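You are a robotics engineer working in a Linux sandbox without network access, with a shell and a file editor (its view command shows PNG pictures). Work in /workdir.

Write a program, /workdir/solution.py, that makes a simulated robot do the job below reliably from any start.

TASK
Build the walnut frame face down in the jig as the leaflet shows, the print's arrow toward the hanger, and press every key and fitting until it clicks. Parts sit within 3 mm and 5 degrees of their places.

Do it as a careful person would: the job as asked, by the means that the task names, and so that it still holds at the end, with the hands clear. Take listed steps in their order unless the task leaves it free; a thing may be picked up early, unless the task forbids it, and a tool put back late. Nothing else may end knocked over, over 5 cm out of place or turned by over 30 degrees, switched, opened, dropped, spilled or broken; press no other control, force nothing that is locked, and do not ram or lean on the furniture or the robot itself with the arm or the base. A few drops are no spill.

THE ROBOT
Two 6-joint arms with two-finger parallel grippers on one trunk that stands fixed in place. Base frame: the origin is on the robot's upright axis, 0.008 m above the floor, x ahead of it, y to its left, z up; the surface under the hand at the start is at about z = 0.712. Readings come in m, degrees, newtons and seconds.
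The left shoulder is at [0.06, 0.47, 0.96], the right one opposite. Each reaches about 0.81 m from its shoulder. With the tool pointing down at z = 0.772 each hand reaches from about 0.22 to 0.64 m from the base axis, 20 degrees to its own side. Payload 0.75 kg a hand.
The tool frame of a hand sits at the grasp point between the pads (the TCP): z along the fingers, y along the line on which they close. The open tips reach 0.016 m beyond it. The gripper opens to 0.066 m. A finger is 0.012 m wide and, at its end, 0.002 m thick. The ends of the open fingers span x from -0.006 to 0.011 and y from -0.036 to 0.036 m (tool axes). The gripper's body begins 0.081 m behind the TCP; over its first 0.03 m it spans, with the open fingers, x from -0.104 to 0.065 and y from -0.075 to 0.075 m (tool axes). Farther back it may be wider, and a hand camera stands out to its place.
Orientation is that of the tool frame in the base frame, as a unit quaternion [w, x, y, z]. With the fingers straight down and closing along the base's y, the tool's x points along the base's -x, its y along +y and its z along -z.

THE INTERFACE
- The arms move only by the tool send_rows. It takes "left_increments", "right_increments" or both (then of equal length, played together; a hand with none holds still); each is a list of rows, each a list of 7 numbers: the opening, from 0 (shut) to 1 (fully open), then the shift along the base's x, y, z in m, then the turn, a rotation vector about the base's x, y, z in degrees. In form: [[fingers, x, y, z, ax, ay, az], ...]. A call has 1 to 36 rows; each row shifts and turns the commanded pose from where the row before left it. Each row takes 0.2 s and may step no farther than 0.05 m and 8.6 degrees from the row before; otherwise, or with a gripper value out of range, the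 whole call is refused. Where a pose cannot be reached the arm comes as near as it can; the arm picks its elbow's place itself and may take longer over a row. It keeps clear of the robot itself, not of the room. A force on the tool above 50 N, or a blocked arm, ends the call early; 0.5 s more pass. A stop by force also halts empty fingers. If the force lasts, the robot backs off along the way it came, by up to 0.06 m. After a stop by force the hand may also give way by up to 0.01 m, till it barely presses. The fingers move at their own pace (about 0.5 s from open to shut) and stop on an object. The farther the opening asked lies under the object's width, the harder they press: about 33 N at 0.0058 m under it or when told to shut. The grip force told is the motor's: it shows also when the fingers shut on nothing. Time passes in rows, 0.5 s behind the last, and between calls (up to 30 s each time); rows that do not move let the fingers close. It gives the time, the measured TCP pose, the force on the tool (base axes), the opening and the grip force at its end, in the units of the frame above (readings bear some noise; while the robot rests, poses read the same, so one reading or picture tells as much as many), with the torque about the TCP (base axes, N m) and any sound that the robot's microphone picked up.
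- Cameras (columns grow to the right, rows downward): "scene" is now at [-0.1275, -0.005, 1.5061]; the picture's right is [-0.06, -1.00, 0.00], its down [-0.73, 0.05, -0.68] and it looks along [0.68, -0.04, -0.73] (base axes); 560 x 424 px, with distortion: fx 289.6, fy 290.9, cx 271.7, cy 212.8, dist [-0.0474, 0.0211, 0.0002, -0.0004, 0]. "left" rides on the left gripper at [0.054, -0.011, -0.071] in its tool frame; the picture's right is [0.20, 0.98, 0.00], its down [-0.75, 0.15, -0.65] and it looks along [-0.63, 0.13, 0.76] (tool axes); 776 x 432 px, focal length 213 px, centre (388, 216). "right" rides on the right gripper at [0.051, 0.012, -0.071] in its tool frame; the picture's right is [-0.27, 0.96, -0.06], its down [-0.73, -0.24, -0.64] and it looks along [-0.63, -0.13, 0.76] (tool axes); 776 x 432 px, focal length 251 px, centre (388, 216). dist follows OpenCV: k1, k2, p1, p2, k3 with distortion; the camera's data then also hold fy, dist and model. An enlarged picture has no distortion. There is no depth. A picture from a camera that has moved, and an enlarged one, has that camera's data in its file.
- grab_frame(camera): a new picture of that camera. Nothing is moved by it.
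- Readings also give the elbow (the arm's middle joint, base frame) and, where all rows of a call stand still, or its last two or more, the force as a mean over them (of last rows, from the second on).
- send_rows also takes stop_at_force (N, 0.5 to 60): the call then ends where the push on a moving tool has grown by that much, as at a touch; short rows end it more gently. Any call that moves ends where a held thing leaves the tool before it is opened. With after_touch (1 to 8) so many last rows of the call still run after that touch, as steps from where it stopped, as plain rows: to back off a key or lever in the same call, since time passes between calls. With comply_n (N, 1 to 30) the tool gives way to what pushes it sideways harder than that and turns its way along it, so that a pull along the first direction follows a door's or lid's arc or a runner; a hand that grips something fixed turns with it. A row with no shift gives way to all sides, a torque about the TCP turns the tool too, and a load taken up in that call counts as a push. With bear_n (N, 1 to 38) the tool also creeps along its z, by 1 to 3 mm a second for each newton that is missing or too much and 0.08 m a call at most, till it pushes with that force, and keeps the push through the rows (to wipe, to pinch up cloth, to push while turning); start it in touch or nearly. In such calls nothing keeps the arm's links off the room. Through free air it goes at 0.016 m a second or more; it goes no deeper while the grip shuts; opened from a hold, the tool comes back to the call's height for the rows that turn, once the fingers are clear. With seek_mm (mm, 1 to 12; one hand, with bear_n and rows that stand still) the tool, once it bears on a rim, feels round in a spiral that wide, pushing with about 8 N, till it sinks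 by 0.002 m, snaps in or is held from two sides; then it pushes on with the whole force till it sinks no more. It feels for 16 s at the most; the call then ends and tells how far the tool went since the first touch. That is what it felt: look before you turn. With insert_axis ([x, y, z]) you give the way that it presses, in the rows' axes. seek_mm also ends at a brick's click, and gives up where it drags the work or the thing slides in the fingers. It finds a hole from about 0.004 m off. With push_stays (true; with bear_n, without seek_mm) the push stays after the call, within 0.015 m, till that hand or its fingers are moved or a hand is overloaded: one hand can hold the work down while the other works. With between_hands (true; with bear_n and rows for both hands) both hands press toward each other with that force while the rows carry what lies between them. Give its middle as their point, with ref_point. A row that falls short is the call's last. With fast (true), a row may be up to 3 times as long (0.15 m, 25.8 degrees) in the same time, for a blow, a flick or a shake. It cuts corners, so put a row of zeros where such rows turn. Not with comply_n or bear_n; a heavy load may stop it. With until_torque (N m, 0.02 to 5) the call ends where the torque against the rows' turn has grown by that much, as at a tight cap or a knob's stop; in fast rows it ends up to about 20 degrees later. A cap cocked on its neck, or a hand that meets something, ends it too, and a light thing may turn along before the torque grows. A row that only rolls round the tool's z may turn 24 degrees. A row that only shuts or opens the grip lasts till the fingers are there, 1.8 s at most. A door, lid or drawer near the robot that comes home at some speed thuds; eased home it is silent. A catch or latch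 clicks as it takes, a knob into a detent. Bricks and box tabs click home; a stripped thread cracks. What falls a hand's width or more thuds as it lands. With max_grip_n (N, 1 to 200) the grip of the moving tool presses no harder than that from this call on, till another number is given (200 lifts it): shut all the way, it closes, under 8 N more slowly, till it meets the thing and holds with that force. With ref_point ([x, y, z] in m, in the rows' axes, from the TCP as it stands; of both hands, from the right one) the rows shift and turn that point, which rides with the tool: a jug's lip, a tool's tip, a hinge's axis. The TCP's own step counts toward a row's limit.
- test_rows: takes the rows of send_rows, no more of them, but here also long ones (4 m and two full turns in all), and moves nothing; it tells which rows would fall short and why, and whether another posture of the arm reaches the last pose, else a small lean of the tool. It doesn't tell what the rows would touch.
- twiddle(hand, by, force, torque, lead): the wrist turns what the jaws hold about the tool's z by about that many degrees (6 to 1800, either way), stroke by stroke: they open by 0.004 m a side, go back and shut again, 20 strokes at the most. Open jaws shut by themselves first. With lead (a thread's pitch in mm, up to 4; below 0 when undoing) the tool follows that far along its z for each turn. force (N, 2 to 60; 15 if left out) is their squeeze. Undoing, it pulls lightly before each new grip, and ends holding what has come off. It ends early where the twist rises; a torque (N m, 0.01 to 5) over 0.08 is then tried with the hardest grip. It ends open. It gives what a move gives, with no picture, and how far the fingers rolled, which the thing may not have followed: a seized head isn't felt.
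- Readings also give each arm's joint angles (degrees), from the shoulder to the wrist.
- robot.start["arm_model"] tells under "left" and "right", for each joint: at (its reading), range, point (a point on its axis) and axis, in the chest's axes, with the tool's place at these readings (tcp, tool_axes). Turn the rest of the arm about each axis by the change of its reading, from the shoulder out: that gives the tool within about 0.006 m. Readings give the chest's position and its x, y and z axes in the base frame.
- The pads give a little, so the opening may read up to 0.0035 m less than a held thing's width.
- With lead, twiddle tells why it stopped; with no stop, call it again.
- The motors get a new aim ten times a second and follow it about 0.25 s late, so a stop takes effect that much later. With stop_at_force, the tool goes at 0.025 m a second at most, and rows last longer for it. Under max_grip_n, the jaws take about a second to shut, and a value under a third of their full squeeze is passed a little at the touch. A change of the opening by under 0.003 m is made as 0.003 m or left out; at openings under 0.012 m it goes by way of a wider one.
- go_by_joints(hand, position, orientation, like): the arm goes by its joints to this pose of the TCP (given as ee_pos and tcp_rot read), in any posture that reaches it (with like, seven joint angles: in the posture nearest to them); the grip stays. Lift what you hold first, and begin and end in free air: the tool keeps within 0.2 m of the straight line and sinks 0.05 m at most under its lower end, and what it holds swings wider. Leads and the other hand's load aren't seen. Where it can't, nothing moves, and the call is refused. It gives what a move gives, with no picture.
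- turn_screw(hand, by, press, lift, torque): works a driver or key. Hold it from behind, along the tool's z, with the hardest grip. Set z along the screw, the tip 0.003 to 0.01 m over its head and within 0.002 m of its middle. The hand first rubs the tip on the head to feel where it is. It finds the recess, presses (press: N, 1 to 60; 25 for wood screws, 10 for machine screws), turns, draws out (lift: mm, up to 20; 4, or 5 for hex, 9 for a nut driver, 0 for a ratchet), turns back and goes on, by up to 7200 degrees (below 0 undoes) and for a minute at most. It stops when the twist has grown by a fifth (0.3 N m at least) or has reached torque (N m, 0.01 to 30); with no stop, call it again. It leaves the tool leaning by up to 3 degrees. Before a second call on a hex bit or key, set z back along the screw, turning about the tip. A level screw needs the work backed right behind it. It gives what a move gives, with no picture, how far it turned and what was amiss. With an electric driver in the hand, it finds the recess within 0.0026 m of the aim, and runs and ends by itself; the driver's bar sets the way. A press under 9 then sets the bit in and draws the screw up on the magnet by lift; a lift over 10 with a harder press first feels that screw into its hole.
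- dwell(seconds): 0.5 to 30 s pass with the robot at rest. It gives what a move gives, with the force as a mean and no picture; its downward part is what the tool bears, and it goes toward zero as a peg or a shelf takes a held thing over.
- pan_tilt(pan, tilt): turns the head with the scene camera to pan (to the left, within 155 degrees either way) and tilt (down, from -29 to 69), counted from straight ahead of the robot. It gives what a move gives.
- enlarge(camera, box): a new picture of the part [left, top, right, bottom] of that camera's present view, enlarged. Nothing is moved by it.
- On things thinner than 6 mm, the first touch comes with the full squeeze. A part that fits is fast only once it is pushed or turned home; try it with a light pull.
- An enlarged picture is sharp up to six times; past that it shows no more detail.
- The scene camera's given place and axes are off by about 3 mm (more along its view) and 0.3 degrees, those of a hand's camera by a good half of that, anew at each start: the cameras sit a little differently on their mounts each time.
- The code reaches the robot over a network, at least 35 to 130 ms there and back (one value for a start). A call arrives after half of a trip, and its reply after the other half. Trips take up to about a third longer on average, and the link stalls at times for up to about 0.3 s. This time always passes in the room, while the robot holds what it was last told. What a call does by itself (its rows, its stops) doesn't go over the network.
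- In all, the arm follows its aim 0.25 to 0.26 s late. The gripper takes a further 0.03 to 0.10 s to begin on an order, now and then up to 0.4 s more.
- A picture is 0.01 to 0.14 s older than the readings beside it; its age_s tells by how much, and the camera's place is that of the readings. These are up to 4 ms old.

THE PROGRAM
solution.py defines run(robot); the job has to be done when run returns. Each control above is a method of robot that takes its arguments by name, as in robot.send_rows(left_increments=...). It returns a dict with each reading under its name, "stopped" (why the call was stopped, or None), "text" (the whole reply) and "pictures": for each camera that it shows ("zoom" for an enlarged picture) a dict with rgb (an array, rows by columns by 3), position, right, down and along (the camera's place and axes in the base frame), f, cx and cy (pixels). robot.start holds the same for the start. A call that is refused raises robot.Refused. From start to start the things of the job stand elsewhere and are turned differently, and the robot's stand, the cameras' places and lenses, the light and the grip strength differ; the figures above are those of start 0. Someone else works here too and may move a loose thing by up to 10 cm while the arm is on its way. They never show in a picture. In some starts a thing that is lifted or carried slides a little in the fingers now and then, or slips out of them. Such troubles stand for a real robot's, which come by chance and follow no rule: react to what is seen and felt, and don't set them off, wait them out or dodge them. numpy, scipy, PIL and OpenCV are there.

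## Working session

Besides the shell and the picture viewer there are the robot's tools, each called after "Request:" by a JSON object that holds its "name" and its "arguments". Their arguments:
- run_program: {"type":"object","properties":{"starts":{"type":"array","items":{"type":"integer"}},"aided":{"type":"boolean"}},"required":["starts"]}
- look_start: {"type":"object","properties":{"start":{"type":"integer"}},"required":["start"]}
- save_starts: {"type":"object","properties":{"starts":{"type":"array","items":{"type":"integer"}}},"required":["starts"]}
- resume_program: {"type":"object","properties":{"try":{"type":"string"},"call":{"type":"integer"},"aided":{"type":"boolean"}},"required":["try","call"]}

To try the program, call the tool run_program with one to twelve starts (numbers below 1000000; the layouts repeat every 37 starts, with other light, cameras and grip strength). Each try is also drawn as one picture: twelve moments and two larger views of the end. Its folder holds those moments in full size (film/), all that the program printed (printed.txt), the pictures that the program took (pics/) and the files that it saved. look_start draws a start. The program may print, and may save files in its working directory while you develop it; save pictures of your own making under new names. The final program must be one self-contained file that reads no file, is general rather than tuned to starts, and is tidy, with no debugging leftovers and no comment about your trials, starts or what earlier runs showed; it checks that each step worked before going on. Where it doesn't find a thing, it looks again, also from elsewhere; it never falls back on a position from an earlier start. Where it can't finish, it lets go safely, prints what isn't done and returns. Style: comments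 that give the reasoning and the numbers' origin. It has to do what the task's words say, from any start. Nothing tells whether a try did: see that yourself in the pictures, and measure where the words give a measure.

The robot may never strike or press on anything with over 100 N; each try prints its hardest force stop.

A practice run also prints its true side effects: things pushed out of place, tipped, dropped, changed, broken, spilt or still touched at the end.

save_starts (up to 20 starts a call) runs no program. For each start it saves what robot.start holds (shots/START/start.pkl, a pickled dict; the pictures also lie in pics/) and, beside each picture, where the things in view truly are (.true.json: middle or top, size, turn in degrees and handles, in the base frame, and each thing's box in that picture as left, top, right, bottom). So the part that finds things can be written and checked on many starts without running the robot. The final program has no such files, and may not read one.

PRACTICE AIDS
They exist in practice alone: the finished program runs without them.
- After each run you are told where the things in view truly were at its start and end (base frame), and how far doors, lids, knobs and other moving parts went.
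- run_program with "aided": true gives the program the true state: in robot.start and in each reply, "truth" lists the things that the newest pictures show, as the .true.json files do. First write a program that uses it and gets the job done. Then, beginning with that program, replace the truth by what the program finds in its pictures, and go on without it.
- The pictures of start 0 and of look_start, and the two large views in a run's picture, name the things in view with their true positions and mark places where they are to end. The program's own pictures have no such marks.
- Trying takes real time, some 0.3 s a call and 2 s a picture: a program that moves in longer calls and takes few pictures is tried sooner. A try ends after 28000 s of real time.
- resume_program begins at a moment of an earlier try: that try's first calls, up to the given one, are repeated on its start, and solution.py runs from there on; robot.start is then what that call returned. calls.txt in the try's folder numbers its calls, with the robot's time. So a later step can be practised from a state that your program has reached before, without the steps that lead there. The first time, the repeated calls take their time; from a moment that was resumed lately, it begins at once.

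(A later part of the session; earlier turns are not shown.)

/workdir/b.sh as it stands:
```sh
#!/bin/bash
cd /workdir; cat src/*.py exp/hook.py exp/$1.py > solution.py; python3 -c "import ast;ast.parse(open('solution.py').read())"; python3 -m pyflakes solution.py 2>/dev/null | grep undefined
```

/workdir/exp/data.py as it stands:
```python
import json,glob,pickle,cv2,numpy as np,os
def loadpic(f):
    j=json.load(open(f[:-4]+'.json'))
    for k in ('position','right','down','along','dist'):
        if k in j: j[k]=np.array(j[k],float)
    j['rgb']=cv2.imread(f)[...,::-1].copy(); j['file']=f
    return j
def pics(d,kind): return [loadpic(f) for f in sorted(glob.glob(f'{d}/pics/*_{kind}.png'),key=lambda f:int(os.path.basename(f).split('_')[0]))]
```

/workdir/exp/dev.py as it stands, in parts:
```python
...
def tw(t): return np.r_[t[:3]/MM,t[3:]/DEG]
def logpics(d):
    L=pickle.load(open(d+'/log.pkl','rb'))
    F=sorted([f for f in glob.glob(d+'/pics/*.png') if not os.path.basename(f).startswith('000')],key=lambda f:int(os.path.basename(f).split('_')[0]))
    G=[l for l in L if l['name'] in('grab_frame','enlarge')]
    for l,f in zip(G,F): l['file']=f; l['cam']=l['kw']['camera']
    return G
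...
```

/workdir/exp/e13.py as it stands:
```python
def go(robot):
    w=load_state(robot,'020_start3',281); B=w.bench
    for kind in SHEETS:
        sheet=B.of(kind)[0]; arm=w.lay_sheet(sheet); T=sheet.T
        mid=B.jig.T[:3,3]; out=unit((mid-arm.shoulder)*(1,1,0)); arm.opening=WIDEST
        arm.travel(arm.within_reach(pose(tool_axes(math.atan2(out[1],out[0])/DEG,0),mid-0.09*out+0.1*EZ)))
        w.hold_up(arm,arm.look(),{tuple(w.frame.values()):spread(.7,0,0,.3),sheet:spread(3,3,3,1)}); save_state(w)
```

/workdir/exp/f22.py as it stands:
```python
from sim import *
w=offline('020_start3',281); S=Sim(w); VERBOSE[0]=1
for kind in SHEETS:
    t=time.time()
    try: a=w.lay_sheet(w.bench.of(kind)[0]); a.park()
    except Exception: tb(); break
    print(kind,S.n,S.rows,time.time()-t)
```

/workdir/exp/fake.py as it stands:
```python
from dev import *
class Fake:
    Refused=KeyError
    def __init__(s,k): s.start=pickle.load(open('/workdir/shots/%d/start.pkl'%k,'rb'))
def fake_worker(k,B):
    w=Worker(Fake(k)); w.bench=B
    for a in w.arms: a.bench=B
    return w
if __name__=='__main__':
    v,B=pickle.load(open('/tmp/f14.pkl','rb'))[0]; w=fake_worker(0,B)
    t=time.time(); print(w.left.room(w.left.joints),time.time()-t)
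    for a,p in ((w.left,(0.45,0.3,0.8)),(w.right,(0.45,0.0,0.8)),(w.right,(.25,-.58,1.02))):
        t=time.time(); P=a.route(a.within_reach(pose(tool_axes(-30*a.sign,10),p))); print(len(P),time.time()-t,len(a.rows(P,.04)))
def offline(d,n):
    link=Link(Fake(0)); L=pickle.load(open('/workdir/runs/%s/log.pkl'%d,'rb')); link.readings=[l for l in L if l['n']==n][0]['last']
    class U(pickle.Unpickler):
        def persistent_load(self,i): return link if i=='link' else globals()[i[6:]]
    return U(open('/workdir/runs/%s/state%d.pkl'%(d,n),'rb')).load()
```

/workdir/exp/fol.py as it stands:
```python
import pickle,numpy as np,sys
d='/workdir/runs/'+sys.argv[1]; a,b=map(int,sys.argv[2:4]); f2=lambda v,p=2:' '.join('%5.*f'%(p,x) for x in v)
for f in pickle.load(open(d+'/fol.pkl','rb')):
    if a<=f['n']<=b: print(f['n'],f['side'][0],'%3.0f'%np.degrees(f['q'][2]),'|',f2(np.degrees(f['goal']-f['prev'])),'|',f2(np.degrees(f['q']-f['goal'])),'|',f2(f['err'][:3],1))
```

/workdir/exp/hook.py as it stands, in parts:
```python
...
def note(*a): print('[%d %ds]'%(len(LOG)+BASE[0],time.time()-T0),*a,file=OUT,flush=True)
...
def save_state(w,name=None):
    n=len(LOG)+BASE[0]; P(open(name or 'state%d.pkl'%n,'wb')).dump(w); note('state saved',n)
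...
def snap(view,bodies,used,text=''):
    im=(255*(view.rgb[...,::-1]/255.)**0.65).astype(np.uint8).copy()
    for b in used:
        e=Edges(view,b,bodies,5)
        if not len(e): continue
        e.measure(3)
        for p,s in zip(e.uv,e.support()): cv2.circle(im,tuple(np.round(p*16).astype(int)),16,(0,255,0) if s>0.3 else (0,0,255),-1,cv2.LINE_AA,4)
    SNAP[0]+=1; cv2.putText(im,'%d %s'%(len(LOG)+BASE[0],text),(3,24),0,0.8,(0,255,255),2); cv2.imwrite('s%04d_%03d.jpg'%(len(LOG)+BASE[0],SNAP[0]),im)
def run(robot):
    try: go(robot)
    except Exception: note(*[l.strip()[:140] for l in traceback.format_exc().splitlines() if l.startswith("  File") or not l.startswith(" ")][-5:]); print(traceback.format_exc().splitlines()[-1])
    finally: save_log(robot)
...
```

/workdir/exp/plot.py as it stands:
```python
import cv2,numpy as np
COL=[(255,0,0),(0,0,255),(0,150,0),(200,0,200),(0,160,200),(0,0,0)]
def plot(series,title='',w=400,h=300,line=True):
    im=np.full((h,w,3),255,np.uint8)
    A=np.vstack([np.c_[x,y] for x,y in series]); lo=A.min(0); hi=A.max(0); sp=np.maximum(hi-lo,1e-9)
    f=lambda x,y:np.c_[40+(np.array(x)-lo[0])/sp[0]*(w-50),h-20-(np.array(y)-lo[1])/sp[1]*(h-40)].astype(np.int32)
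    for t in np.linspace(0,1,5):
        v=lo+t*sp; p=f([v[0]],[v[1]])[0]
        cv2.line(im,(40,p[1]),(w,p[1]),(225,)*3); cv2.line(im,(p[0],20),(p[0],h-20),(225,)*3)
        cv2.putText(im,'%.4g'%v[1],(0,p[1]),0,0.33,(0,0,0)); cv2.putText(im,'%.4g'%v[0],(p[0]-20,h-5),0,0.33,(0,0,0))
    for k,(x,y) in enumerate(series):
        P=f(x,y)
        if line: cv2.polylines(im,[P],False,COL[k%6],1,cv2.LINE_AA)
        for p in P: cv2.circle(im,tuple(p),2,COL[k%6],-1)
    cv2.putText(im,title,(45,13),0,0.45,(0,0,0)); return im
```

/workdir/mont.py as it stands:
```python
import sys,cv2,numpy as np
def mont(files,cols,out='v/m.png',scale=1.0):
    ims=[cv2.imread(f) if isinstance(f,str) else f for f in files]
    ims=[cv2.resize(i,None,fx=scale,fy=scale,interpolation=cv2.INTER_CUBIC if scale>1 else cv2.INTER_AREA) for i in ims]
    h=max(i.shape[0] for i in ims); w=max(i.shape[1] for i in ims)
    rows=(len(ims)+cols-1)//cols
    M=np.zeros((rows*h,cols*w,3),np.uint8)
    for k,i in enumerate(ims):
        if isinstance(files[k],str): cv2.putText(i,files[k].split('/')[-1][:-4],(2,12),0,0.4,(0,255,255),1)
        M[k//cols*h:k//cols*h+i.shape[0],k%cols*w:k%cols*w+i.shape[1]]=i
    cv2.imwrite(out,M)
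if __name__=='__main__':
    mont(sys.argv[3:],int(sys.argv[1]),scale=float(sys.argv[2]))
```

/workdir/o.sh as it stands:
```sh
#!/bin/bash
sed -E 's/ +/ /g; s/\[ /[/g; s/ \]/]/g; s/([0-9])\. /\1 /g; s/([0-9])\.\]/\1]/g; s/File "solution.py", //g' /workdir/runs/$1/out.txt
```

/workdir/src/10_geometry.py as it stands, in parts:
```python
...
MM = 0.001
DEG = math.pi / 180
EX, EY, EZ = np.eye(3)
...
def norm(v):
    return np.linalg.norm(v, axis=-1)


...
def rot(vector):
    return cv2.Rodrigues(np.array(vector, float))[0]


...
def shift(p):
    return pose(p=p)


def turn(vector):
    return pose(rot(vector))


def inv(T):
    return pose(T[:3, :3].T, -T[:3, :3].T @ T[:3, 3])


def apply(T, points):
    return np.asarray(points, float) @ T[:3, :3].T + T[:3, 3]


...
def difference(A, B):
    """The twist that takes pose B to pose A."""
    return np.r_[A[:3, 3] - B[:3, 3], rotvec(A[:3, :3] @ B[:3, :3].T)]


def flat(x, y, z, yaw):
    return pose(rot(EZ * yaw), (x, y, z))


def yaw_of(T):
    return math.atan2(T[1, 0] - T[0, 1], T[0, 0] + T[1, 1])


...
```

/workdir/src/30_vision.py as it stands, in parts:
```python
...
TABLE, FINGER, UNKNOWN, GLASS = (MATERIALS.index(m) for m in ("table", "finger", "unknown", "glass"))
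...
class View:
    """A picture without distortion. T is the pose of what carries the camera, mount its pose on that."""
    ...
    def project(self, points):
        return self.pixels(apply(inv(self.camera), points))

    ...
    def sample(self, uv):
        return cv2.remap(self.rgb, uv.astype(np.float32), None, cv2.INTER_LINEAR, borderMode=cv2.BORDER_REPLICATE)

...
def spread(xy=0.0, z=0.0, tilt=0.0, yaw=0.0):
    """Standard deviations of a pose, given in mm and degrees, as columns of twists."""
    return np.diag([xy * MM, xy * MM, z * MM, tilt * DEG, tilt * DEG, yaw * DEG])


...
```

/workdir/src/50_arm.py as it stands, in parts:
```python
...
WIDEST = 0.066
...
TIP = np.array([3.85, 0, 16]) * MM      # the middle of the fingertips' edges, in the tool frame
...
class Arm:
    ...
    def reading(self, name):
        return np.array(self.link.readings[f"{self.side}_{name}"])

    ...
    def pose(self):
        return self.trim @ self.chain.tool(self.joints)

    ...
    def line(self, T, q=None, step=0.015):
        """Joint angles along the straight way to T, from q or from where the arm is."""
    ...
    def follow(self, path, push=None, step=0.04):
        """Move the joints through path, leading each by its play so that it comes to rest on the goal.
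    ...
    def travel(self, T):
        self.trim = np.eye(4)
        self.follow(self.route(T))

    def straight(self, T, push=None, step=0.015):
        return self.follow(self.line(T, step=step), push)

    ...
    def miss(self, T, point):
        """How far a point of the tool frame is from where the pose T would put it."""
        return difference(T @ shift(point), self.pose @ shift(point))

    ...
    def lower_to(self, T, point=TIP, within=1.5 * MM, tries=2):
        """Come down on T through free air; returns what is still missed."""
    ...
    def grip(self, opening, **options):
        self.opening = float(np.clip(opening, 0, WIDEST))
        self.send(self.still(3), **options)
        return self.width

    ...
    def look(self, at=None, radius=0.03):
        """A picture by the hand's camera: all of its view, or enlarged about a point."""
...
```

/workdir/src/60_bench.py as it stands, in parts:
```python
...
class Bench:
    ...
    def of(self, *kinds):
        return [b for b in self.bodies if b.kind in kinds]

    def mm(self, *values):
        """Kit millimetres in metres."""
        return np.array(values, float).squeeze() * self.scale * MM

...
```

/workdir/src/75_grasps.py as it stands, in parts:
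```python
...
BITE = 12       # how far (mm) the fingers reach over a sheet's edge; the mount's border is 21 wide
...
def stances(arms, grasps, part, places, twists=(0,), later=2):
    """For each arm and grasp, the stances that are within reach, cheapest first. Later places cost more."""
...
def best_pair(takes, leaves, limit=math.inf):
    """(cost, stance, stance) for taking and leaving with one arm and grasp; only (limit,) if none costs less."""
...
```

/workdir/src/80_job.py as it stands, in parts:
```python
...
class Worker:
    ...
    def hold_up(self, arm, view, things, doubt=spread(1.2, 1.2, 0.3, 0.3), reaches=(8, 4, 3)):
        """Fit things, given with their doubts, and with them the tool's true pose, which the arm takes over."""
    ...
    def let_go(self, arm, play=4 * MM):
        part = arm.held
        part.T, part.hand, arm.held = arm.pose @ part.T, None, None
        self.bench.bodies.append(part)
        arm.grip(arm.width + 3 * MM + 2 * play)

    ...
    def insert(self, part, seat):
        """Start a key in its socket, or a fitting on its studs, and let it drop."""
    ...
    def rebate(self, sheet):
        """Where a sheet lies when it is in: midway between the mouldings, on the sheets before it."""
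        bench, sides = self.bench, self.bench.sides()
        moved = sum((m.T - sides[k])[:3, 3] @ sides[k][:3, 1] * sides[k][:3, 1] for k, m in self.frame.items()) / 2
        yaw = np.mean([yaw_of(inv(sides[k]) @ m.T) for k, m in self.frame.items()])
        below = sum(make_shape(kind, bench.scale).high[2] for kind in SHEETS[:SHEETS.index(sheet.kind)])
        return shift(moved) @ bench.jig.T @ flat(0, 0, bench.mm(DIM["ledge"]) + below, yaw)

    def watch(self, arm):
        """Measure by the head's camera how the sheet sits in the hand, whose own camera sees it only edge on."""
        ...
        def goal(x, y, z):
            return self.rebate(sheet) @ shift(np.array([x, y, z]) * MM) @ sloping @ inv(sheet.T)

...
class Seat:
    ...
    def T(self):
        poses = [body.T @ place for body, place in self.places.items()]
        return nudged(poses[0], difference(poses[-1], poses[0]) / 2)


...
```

View /workdir/v/m.png

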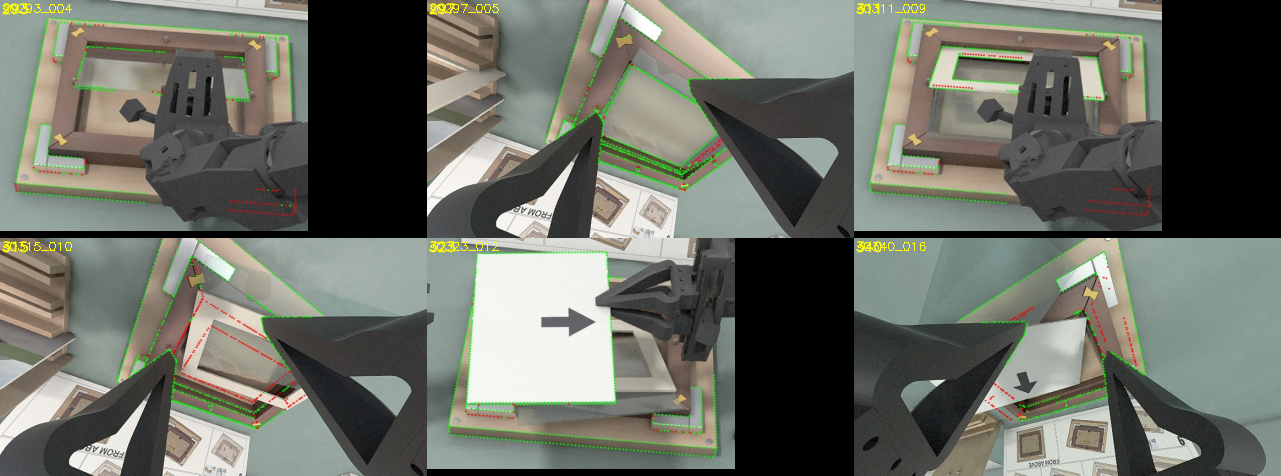

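```bash
cd /workdir && python3 - <<'EOF'
import sys; sys.path.insert(0,'exp')
from dev import *
G={l['n']:l['file'] for l in logpics('runs/021_start3')}
a=cv2.imread(G[297])[0:380,200:620]; b=cv2.imread(G[306]); b=b[:380,:420]
cv2.imwrite('v/m.png',cv2.resize((255*(np.hstack([a,b])/255.)**.65).astype(np.uint8),None,fx=1.5,fy=1.5,interpolation=cv2.INTER_CUBIC))
L=pickle.load(open('runs/021_start3/log.pkl','rb'))
for l in L:
    if l['r'].get('heard') or l['n'] in(294,295,312,313): print(l['n'],l['r'].get('heard'),l['r']['right_force'])
EOF
python3 exp/fol.py 021_start3 292 296;python3 exp/fol.py 021_start3 310 314
```

```text
294 None [-0.6, -1.4, 0.6]
295 None [2.8, 4.6, -3.6]
312 None [-0.4, -2.1, 0.8]
313 None [4.6, 3.1, -0.2]
339 thud [0.3, 0.2, 2.4]
292 r  94 | -0.42  0.15 -0.35 -0.15 -0.25 -0.28 |  0.28  0.01 -0.05 -0.04  0.29  0.29 |  -1.5   1.3   0.8
295 r  91 |  0.78 -0.42  0.87 -0.23  0.15  1.04 | -0.12  0.15 -0.08 -0.27  0.31  0.06 |   1.4  -1.7  -0.5
296 r  80 | -0.00  0.87  0.53 -0.00 -1.39  0.01 | -0.20 -0.16  0.41  0.18 -0.64 -0.76 |   1.0  -0.7  -0.5
310 r  96 | -0.42  0.15 -0.34 -0.16 -0.25 -0.28 |  0.23 -0.07  0.33 -0.25  0.18  0.39 |  -1.8  -0.1  -0.0
313 r  92 |  0.79 -0.41  0.86 -0.23  0.16  1.05 | -0.46 -0.49 -0.22 -0.62  0.21 -0.21 |   5.8  -0.8   6.3
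314 r  81 | -0.00  0.87  0.53 -0.00 -1.39  0.01 | -0.24 -0.40  1.00  0.39 -1.18 -1.26 |  -0.0  -1.2  -1.2
```

View /workdir/v/m.png

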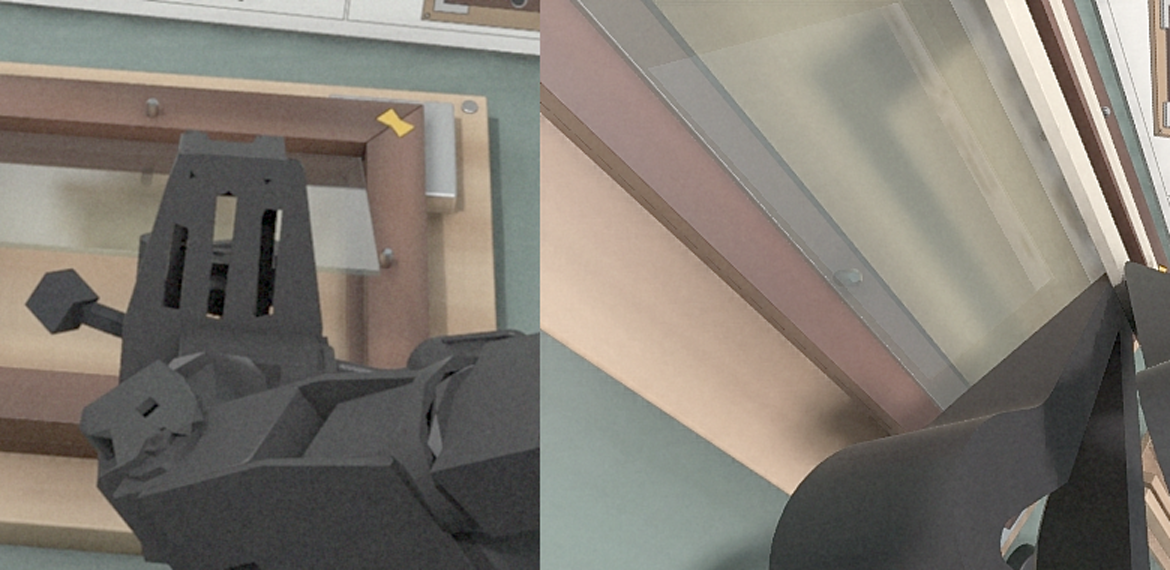

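```bash
cd /workdir && ./rep <<'EOF'
@@@ 30
        self.step[(material[1:3, keep] == GLASS).any(0)] = 0
===
        self.step[(material[1:3, keep] == GLASS).any(0)] *= 0.55     # it only tints what lies behind it
@@@ 30
(crease & (body.kind != "fingers"))
===
(crease & (body.kind not in ("fingers", "pane")))
@@@ 80
        self.let_go(arm, 12 * MM)
...
        arm.follow(path[1:], 0 * EZ)
        sheet.T = seat
===
        self.let_go(arm, WIDEST)
        # The spot on the lower finger that bears the sheet goes round the far edge. The pads grip so well that the
        # finger has to stand nearly upright before it can leave without dragging the sheet along.
        seat = self.rebate(sheet)
        spot = TIP - bench.mm(BITE) * EZ - np.sign(arm.pose[2, 1]) * EY * arm.width / 2
        start = inv(seat) @ arm.pose @ shift(spot)

        def bearing(down, steeper, back, slant):
            z = start[2, 3] + down * ((rim + BITE + 6) * MM - start[2, 3])
            x = half + MM - math.sqrt(4 * half ** 2 - z ** 2) - back * MM
            R = rot(EY * (30 + 50 * steeper) * DEG) @ rot(-EZ * arm.sign * steeper * slant * DEG) @ rot(-EY * 30 * DEG)
            return seat @ pose(R @ start[:3, :3], (x, start[1, 3], z)) @ shift(-spot)

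        slant = next((s for s in range(0, 40, 5) if norm(apply(bearing(1, 1, 0, s), -0.2 * EZ) - arm.shoulder) < 0.57), 40)
        path = [arm.joints]
        for step in ((0.33, 0.1, 0), (0.67, 0.2, 0), (1, 0.3, 0), (1, 0.5, -1), (1, 0.75, -1.5), (1, 1, -2)):
            path += arm.line(bearing(*step, slant), path[-1], 0.008)
        arm.follow(path[1:], 0 * EZ)
        note("  steep", slant, tw(arm.miss(bearing(1, 1, -2, slant), spot)), arm.reading("force")); snap(arm.look(), [], [])
        arm.straight(bearing(1, 1, 12, slant), 0 * EZ, 0.003)
        sheet.T = seat
@@@ exp/dev.py
    for l,f in zip(G,F): l['file']
===
    for l,f in zip(G,F[-len(G):]): l['file']
@@@ exp/e13.py
        w.hold_up(arm,arm.look(),{tuple(w.frame.values()):spread(.7,0,0,.3),sheet:spread(3,3,3,1)}); save_state(w)
===
        w.hold_up(arm,arm.look(),{tuple(w.frame.values()):spread(.7,0,0,.3),sheet:spread(3,3,3,1)}); note('LIES',tw(difference(inv(T)@sheet.T,np.eye(4)))); save_state(w)
EOF
python3 exp/f22.py | grep -E "steep|File"; ./b.sh e13
```

```text
Traceback (most recent call last): File "/workdir/exp/f22.py", line 5, in <module> 80_job.py", line 374, in lay_sheet 50_arm.py", line 129, in line dev.Trouble: a straight move is out of the right arm's reach
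```

Request:
{"name": "resume_program", "arguments": {"try": "020_start3", "call": 281}}

```text
start 3: the program ran to its end; ended at 499 s after 15 calls; force stops 0; side effects: mitre pane is still touched; picture: runs/022_start3/film.png
truly, at the start (base frame, m): long moulding middle [0.52, 0.273, 0.733], turned -176.0 degrees; short moulding middle [0.519, 0.132, 0.733], turned -166.0 degrees; long moulding middle [0.438, 0.362, 0.733], turned -2.0 degrees; short moulding middle [0.426, 0.205, 0.733], turned 167.0 degrees; acrylic pane middle [0.444, -0.356, 0.789], turned -95.0 degrees; window mount middle [0.484, -0.359, 0.789], turned -95.0 degrees; red pickup print middle [0.524, -0.363, 0.789], turned -95.0 degrees; studded backing board middle [0.561, -0.367, 0.789], turned -95.0 degrees; dovetail key middle [0.331, -0.032, 0.724], turned -120.0 degrees; retaining button middle [0.366, -0.227, 0.723], turned -159.0 degrees; dovetail key middle [0.327, -0.352, 0.724], turned -51.0 degrees; retaining button middle [0.332, 0.306, 0.723], turned 120.0 degrees; dovetail key middle [0.284, -0.234, 0.724], turned 28.0 degrees; retaining button middle [0.247, -0.428, 0.723], turned 59.0 degrees; dovetail key middle [0.293, -0.04, 0.724], turned -124.0 degrees; sawtooth hanger middle [0.322, 0.152, 0.722], turned -8.0 degrees
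truly, at the end (base frame, m): long moulding middle [0.401, -0.05, 0.751], turned -95.0 degrees; short moulding middle [0.484, 0.042, 0.751], turned 175.0 degrees; long moulding middle [0.548, -0.064, 0.751], turned 85.0 degrees; short moulding middle [0.465, -0.156, 0.751], turned -5.0 degrees; acrylic pane middle [0.476, -0.056, 0.766], turned -96.0 degrees; window mount middle [0.484, -0.359, 0.789], turned -95.0 degrees; red pickup print middle [0.524, -0.363, 0.789], turned -95.0 degrees; studded backing board middle [0.561, -0.367, 0.789], turned -95.0 degrees; dovetail key middle [0.561, 0.037, 0.752], turned -94.0 degrees; retaining button middle [0.366, -0.227, 0.723], turned -159.0 degrees; dovetail key middle [0.407, 0.052, 0.752], turned -6.0 degrees; retaining button middle [0.332, 0.306, 0.723], turned 120.0 degrees; dovetail key middle [0.542, -0.166, 0.752], turned 175.0 degrees; retaining button middle [0.247, -0.428, 0.723], turned 59.0 degrees; dovetail key middle [0.388, -0.152, 0.752], turned 86.0 degrees; sawtooth hanger middle [0.322, 0.152, 0.722], turned -8.0 degrees
truly, parts that move: mailer right front ear turns from 90 (shut) to 0 (open) degrees: -0 at the start, -0 to -0 on the way, -0 at the end
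<run_path>.Trouble: a straight move is out of the right arm's reach
```

```bash
cd /workdir && ./o.sh 022_start3 | grep -E "steep|edge|LIES|line|pane|mount|print|backing"; ls runs/022_start3/s*.jpg | tr '\n' ' ' | sed 's/runs.022_start3.//g'
```

```text
[294 26s] edge [1.19 -1.44 1.09 0.05 0.21 -0.14] [-7.8 -5.7 4.5]
[296 31s] line 1855, in run line 1882, in go line 1771, in lay_sheet line 781, in line <run_path>.Trouble: a straight move is out of the right arm's reach
s0283_001.jpg s0289_002.jpg s0290_003.jpg s0295_004.jpg 
```

```bash
cd /workdir && ./rep <<'EOF'
@@@ 80
        if sheet.kind in ("pane", "mount"):
            plan = best_pair(takes, stances(self.arms, tops, sheet, [place @ turn(EZ * math.pi)]))
===

        def laying(arms, grasps, place):
            """The wrist needs room to roll on as the sheet is let down, which it has with the camera on the arm's side."""
            return {key: [s for s in options if s.T[1, 0] * s.arm.sign > 0] for key, options in stances(arms, grasps, sheet, [place]).items()}

        if sheet.kind in ("pane", "mount"):
            plan = best_pair(takes, laying(self.arms, tops, place @ turn(EZ * math.pi)))
@@@ 80
        leaves = stances([self.left], bottoms, sheet, [place])
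===
        leaves = laying([self.left], bottoms, place)
EOF
python3 exp/f22.py | grep -E "steep|File|plan"; ./b.sh e13
```

```text
plan 0.0 (-1, 0, 25)
  steep 0 [-0.  0. -0. -0. -0. -0.] [-0.4  1.   0.5]
plan 0.0 (-1, 0, 25)
  steep 0 [-0.  0. -0. -0. -0. -0.] [-0.4  1.   0.5]
plan 0.0 (1, 0, 25) 0.012349095279202206 (1, 0, 25) [  8.  29.  87.   2.  64. 103.] [ 29.  37. 109. 118.  74. -63.] [ 32.  37. 111. 117.  74. 118.] [ 68.  53.  70. -78.  52.  24.]
  steep 15 [-0.  0. -0.  0. -0.  0.] [ 1.1 -0.2  3.1]
plan 0.0 (1, 0, -25) 0.010966317329484892 (1, 0, 25) [  8.  36.  74.   2.  69. -78.] [ 33.  33. 119. 123.  76. -70.] [ 32.  37. 111. 117.  74. 118.] [ 68.  53.  70. -77.  52.  23.]
  steep 15 [-0.  0. -0.  0. -0.  0.] [ 1.1 -0.2  3.1]
```

Request:
{"name": "resume_program", "arguments": {"try": "020_start3", "call": 281}}

```text
start 3: the program ran to its end; ended at 670 s after 95 calls; force stops 0; side effects: none; picture: runs/023_start3/film.png
truly, at the start (base frame, m): long moulding middle [0.52, 0.273, 0.733], turned -176.0 degrees; short moulding middle [0.519, 0.132, 0.733], turned -166.0 degrees; long moulding middle [0.438, 0.362, 0.733], turned -2.0 degrees; short moulding middle [0.426, 0.205, 0.733], turned 167.0 degrees; acrylic pane middle [0.444, -0.356, 0.789], turned -95.0 degrees; window mount middle [0.484, -0.359, 0.789], turned -95.0 degrees; red pickup print middle [0.524, -0.363, 0.789], turned -95.0 degrees; studded backing board middle [0.561, -0.367, 0.789], turned -95.0 degrees; dovetail key middle [0.331, -0.032, 0.724], turned -120.0 degrees; retaining button middle [0.366, -0.227, 0.723], turned -159.0 degrees; dovetail key middle [0.327, -0.352, 0.724], turned -51.0 degrees; retaining button middle [0.332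, 0.306, 0.723], turned 120.0 degrees; dovetail key middle [0.284, -0.234, 0.724], turned 28.0 degrees; retaining button middle [0.247, -0.428, 0.723], turned 59.0 degrees; dovetail key middle [0.293, -0.04, 0.724], turned -124.0 degrees; sawtooth hanger middle [0.322, 0.152, 0.722], turned -8.0 degrees
truly, at the end (base frame, m): long moulding middle [0.4, -0.05, 0.751], turned -95.0 degrees; short moulding middle [0.484, 0.042, 0.751], turned 175.0 degrees; long moulding middle [0.549, -0.064, 0.751], turned 85.0 degrees; short moulding middle [0.465, -0.156, 0.751], turned -5.0 degrees; acrylic pane middle [0.445, -0.056, 0.76], turned -94.0 degrees; window mount middle [0.441, -0.055, 0.768], turned -97.0 degrees; red pickup print middle [0.458, -0.051, 0.768], turned 73.0 degrees; studded backing board middle [0.47, -0.043, 0.773], turned -91.0 degrees; dovetail key middle [0.561, 0.037, 0.752], turned -94.0 degrees; retaining button middle [0.366, -0.227, 0.723], turned -159.0 degrees; dovetail key middle [0.408, 0.052, 0.752], turned -6.0 degrees; retaining button middle [0.332, 0.306, 0.723], turned 120.0 degrees; dovetail key middle [0.541, -0.167, 0.752], turned 175.0 degrees; retaining button middle [0.247, -0.428, 0.723], turned 59.0 degrees; dovetail key middle [0.388, -0.152, 0.752], turned 86.0 degrees; retaining button middle [0.698, -0.367, 0.723], turned 14.0 degrees
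truly, parts that move: mailer right front ear turns from 90 (shut) to 0 (open) degrees: -0 at the start, -0 to -0 on the way, -0 at the end
```

```bash
cd /workdir && ./o.sh 023_start3 | grep -E "steep|edge|LIES|line|pane|mount|print|backing" | sed 's/look.*|//'; ls runs/023_start3/s*.jpg | tr '\n' ' ' | sed 's/runs.023_start3.//g; s/_[0-9]*.jpg//g'
```

```text
[292 19s] edge [0.84 -1.99 0.52 0.01 0.19 0.08] [-6 -8 4.3]
[295 28s] steep 0 [2.73 -0.43 -0.1 0.28 -0.08 -0.2] [-6.6 -5.6 1]
[299 34s]  pane 0.52/71 [0.7 -0.4 -0]
[299 34s] LIES [-0.76 0.36 3.15 -2.1 -7.94 -0.02]
[309 51s] edge [1.81 -1.72 1.04 -0.01 0.25 -0.18] [-6.8 -4.1 4.1]
[312 62s] steep 0 [1.19 -1.24 -2.56 -0.46 0.36 -0.25] [-4.7 -5.8 2.7]
[316 71s]  mount 0.44/245 [-3.7 -0.1 -0.3]
[316 71s] LIES [3.66 0.44 0.53 -2.37 0.44 -0.27]
[339 137s] edge [4.94 0.75 2.61 0.22 -0.27 0.25] [-9.7 10 6.9]
[342 151s] steep 15 [-3.34 -1.69 -4.12 0.41 0.81 -0.14] [-6.1 9.8 4.9]
[346 161s]  print 0.65/89 [6.2 -1.6 -1.9]
[346 161s] LIES [6.33 -1.02 2.15 -0.65 1.51 -1.86]
[369 226s] edge [-0.43 1.23 -1.28 -0.23 0.55 0.3] [-3.4 6.3 2.7]
[372 240s] steep 15 [-4.25 -0.23 -5.26 0.59 0.8 0.07] [-7.9 10.8 7]
[376 253s]  backing 0.18/128 [-4 0.9 1]
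[376 253s] LIES [-4.04 0.51 -0.93 1.35 -4.41 1.01]
s0283 s0288 s0289 s0293 s0296 s0299 s0301 s0306 s0307 s0310 s0313 s0316 s0318 s0324 s0334 s0335 s0340 s0343 s0346 s0349 s0355 s0364 s0365 s0370 s0373 s0376 
```

```bash
cd /workdir && python3 mont.py 2 0.8 runs/023_start3/s0{296,299,313,316}_*.jpg
```

```text
(no output)
```

View /workdir/v/m.png

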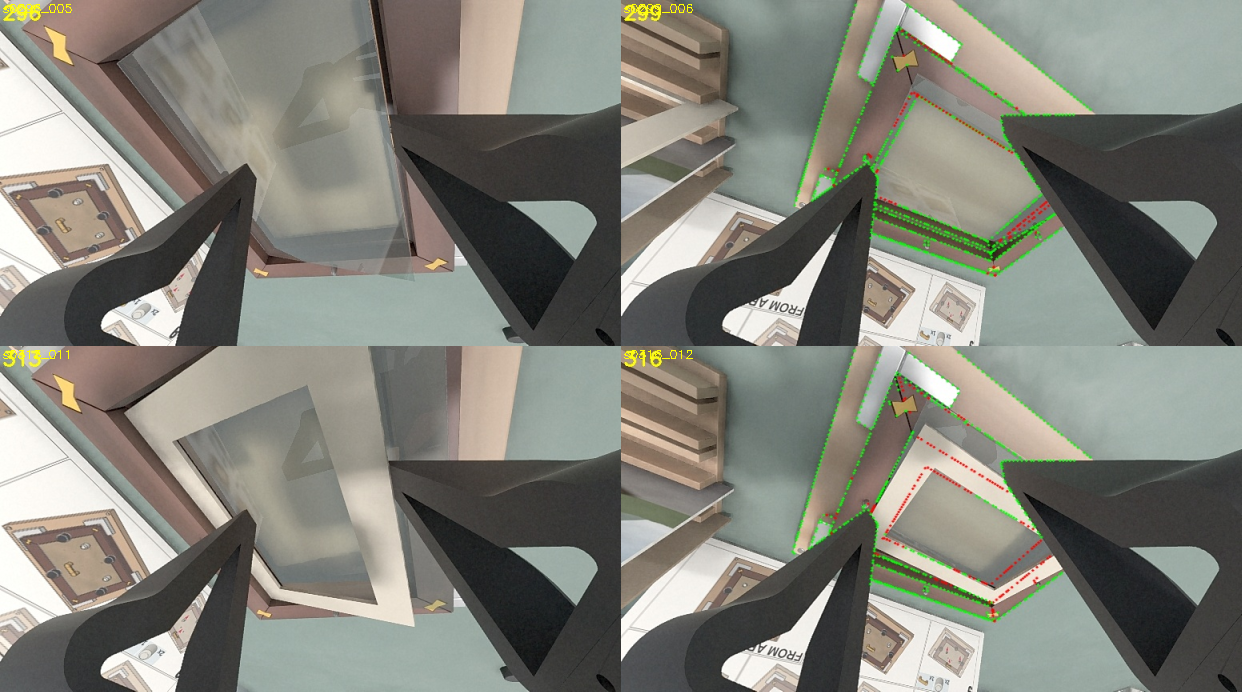

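```bash
cd /workdir
./rep <<'EOF'
@@@ 80
        """Set the sheet's far edge into the rebate, let the near one down on the lower finger, and slip that out."""
===
        """Set the sheet's far edge into the rebate and let the near one down. A finger can't be drawn out from
        under it without dragging it along, so it is first rested on the near stud, and then pushed in."""
@@@ 80
        arm.travel(goal(-8, 0, rim + 16))
...
        return arm
===
        short = -bench.mm(15) / MM      # brings its near edge 4 mm past the stud
        arm.travel(goal(short, 0, rim + 16))
        self.hold_up(arm, arm.look(), frame)
        self.watch(arm)
        edge = apply(sheet.T @ inv(sloping), half * EX)
        arm.lower_to(goal(short, 0, rim + 5), edge, MM)
        arm.through([goal(short, y, z) for y, z in ((0, -1), (2.5, -1.5), (-2.5, -2), (0, -1.5))])
        note("  edge", tw(arm.miss(goal(short, 0, 0), edge)), arm.reading("force")); self.watch(arm)
        self.let_go(arm, 11 * MM)
        seat = self.rebate(sheet)
        sheet.T = seat @ flat(0, 0, 0, yaw_of(sloping))
        # From here on the fingertips are steered, in mm from the near moulding's inner top edge.
        lip = seat @ shift((-half - MM, 0, rim * MM))
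        lower = TIP - np.sign(arm.pose[2, 1]) * EY * arm.width / 2
        start = inv(lip) @ arm.pose @ shift(lower)

        def tip_at(x, z, point=TIP, steeper=17):
            return lip @ pose(rot(EY * steeper * DEG) @ start[:3, :3], (x * MM, start[1, 3], z * MM)) @ shift(-point)

        x, _, z = start[:3, 3] / MM
        arm.through([tip_at(x / 3 - 2, z / 2 + 1, lower, 8), tip_at(-3, 2, lower)])
        note("  down", tw(arm.miss(tip_at(-3, 2, lower), lower)), arm.reading("force")); snap(arm.look(), [], [])
        arm.through([tip_at(-8, 1.5, lower), tip_at(-24, 1.5, lower), tip_at(-42, -3, lower)])
        arm.grip(0)
        arm.lower_to(tip_at(-25, 4)); snap(arm.look(), [], [])
        arm.through([tip_at(-14, 1.5), tip_at(-4, 0.5), tip_at(6, 1)])
        note("  pushed", tw(arm.miss(tip_at(6, 1), TIP)), arm.reading("force")); snap(arm.look(), [], [])
        arm.through([tip_at(-4, 2), tip_at(-12, 20)])
        return arm
@@@ 50
    def jacobian(self, point):
===
    def through(self, poses):
        """Slowly through these poses, in light touch with something."""
        path = [self.joints]
        for T in poses:
            path += self.line(T, path[-1], 0.006)
        self.follow(path[1:], 0 * EZ)

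    def jacobian(self, point):
EOF
python3 exp/f22.py | grep -E "pushed|File"; ./b.sh e13
```

```text
  pushed [-0.  0. -0. -0. -0. -0.] [-0.4  1.   0.5]
  pushed [-0.  0. -0. -0. -0. -0.] [-0.4  1.   0.5]
  pushed [-0.  0. -0.  0. -0.  0.] [ 1.1 -0.2  3.1]
  pushed [-0.  0. -0.  0. -0.  0.] [ 1.1 -0.2  3.1]
```

Request:
{"name": "resume_program", "arguments": {"try": "020_start3", "call": 281}}

```text
start 3: the program ran to its end; ended at 700 s after 124 calls; force stops 0; side effects: none; picture: runs/024_start3/film.png
truly, at the start (base frame, m): long moulding middle [0.52, 0.273, 0.733], turned -176.0 degrees; short moulding middle [0.519, 0.132, 0.733], turned -166.0 degrees; long moulding middle [0.438, 0.362, 0.733], turned -2.0 degrees; short moulding middle [0.426, 0.205, 0.733], turned 167.0 degrees; acrylic pane middle [0.444, -0.356, 0.789], turned -95.0 degrees; window mount middle [0.484, -0.359, 0.789], turned -95.0 degrees; red pickup print middle [0.524, -0.363, 0.789], turned -95.0 degrees; studded backing board middle [0.561, -0.367, 0.789], turned -95.0 degrees; dovetail key middle [0.331, -0.032, 0.724], turned -120.0 degrees; retaining button middle [0.366, -0.227, 0.723], turned -159.0 degrees; dovetail key middle [0.327, -0.352, 0.724], turned -51.0 degrees; retaining button middle [0.332, 0.306, 0.723], turned 120.0 degrees; dovetail key middle [0.284, -0.234, 0.724], turned 28.0 degrees; retaining button middle [0.247, -0.428, 0.723], turned 59.0 degrees; dovetail key middle [0.293, -0.04, 0.724], turned -124.0 degrees; sawtooth hanger middle [0.322, 0.152, 0.722], turned -8.0 degrees
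truly, at the end (base frame, m): long moulding middle [0.4, -0.051, 0.751], turned -95.0 degrees; short moulding middle [0.484, 0.042, 0.751], turned 175.0 degrees; long moulding middle [0.549, -0.064, 0.751], turned 85.0 degrees; short moulding middle [0.465, -0.156, 0.751], turned -5.0 degrees; red pickup print middle [0.474, -0.057, 0.754], turned 85.0 degrees; studded backing board middle [0.473, -0.058, 0.76], turned -95.0 degrees; dovetail key middle [0.561, 0.037, 0.752], turned -94.0 degrees; retaining button middle [0.366, -0.227, 0.723], turned -159.0 degrees; dovetail key middle [0.407, 0.052, 0.752], turned -6.0 degrees; retaining button middle [0.332, 0.306, 0.723], turned 120.0 degrees; dovetail key middle [0.541, -0.166, 0.752], turned 175.0 degrees; retaining button middle [0.247, -0.428, 0.723], turned 59.0 degrees; dovetail key middle [0.388, -0.152, 0.752], turned 86.0 degrees; retaining button middle [0.698, -0.367, 0.723], turned 14.0 degrees; sawtooth hanger middle [0.322, 0.152, 0.722], turned -8.0 degrees; wall buffer middle [0.261, -0.379, 0.724], turned -166.0 degrees
truly, parts that move: mailer right front ear turns from 90 (shut) to 0 (open) degrees: -0 at the start, -0 to -0 on the way, -0 at the end
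```

```bash
cd /workdir && ./o.sh 024_start3 | grep -E "down|pushed|edge|LIES|line|pane|mount|print|backing" | sed 's/look.*|//'; python3 mont.py 3 0.53 $(ls runs/024_start3/s*.jpg | sed -n '5,8p;13,16p;34p')
```

```text
[293 20s] edge [0.51 0.08 0.76 0.07 0.13 -0.1] [-1.7 -3.8 2.2]
[296 26s] down [0.54 1.17 0.55 0.9 0.4 -0.75] [-5.1 -5.1 9.3]
[302 34s] pushed [2.99 -1.84 1.04 0.25 -0.13 -0.49] [-5.5 -5.6 3.1]
[306 40s]  pane 1.00/124 [0.8 -0.5 0.1]
[306 40s] LIES [-0.83 0.42 -0.61 0.16 -0.06 0.11]
[318 59s] edge [-0.04 -1.22 -0.7 -0.15 0.44 -0.19] [-2.1 -4.8 3.9]
[321 67s] down [1.87 -0.96 0.48 -0.04 0.22 -0.54] [-3.5 -4.5 5.5]
[329 77s] pushed [0.59 -0.36 0.26 0 0.12 -0.01] [-2 -5.2 1.3]
[333 81s]  mount 0.68/260 [-0.4 1.2 -0.3]
[333 81s] LIES [0.56 -1.18 3.69 0.3 -1.28 -0.33]
[355 137s] edge [0.16 -0.69 3.41 -0.1 -0.32 0.05] [0.2 0.1 -1.8]
[358 147s] down [0.12 -1.79 0.21 -0.31 0.01 0.18] [-4.8 7.3 4.2]
[366 160s] pushed [2.24 -0.56 0.22 0.19 -0 0.19] [-4.1 6.6 2.6]
[370 167s]  print 1.00/102 [-0.6 0.8 -0.5]
[370 167s] LIES [-0.67 0.76 2.5 -0.33 -0.1 -0.51]
[392 218s] edge [-1.73 1.51 -3.79 0.24 0.23 -0.14] [0.7 -4.1 -2.4]
[395 228s] down [-1.89 -1.13 -0.43 -0.05 0.41 -0.15] [-4.2 7.9 3.7]
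[401 241s] pushed [0.74 -1.08 -0.56 -0.07 0.06 -0.15] [-5.6 7.7 3.7]
[405 249s]  backing 0.21/137 [-2.5 -1.1 -0.5]
[405 249s] LIES [-2.37 -1.33 1.59 -3.39 -1.2 -0.46]
```

View /workdir/v/m.png

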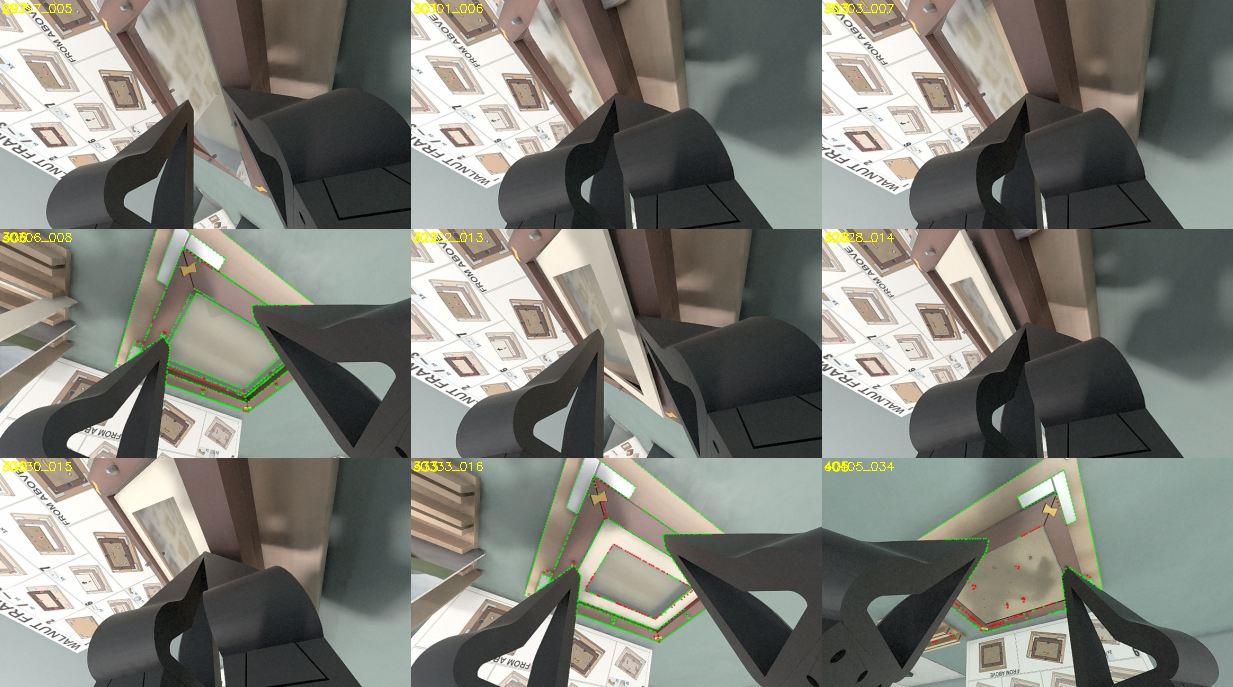

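```bash
cd /workdir; cat > exp/f23.py <<'EOF'
from fake import *
w=offline('024_start3',405); B=w.bench; a=w.left
G={l['n']:l['file'] for l in logpics('runs/024_start3')}
v=View(loadpic(G[405]),a.pose,a.mount,'left'); b=B.of('backing')[0]; S=w.rebate(b)
x,y=np.meshgrid(np.arange(80,-80,-.25),np.arange(100,-100,-.25),indexing='ij')
im=v.sample(v.project(apply(S,np.dstack([x,y,x*0+3])*MM)))
im=(255*(im[...,::-1]/255.)**.65).astype(np.uint8).copy()
for X in range(-60,61,20):
    for Y in range(-80,81,20): cv2.circle(im,((100-Y)*4,(80-X)*4),1+(X==Y==0),(0,0,255),-1)
cv2.imwrite('v/m.png',im)
EOF
python3 exp/f23.py
```

```text
(no output)
```

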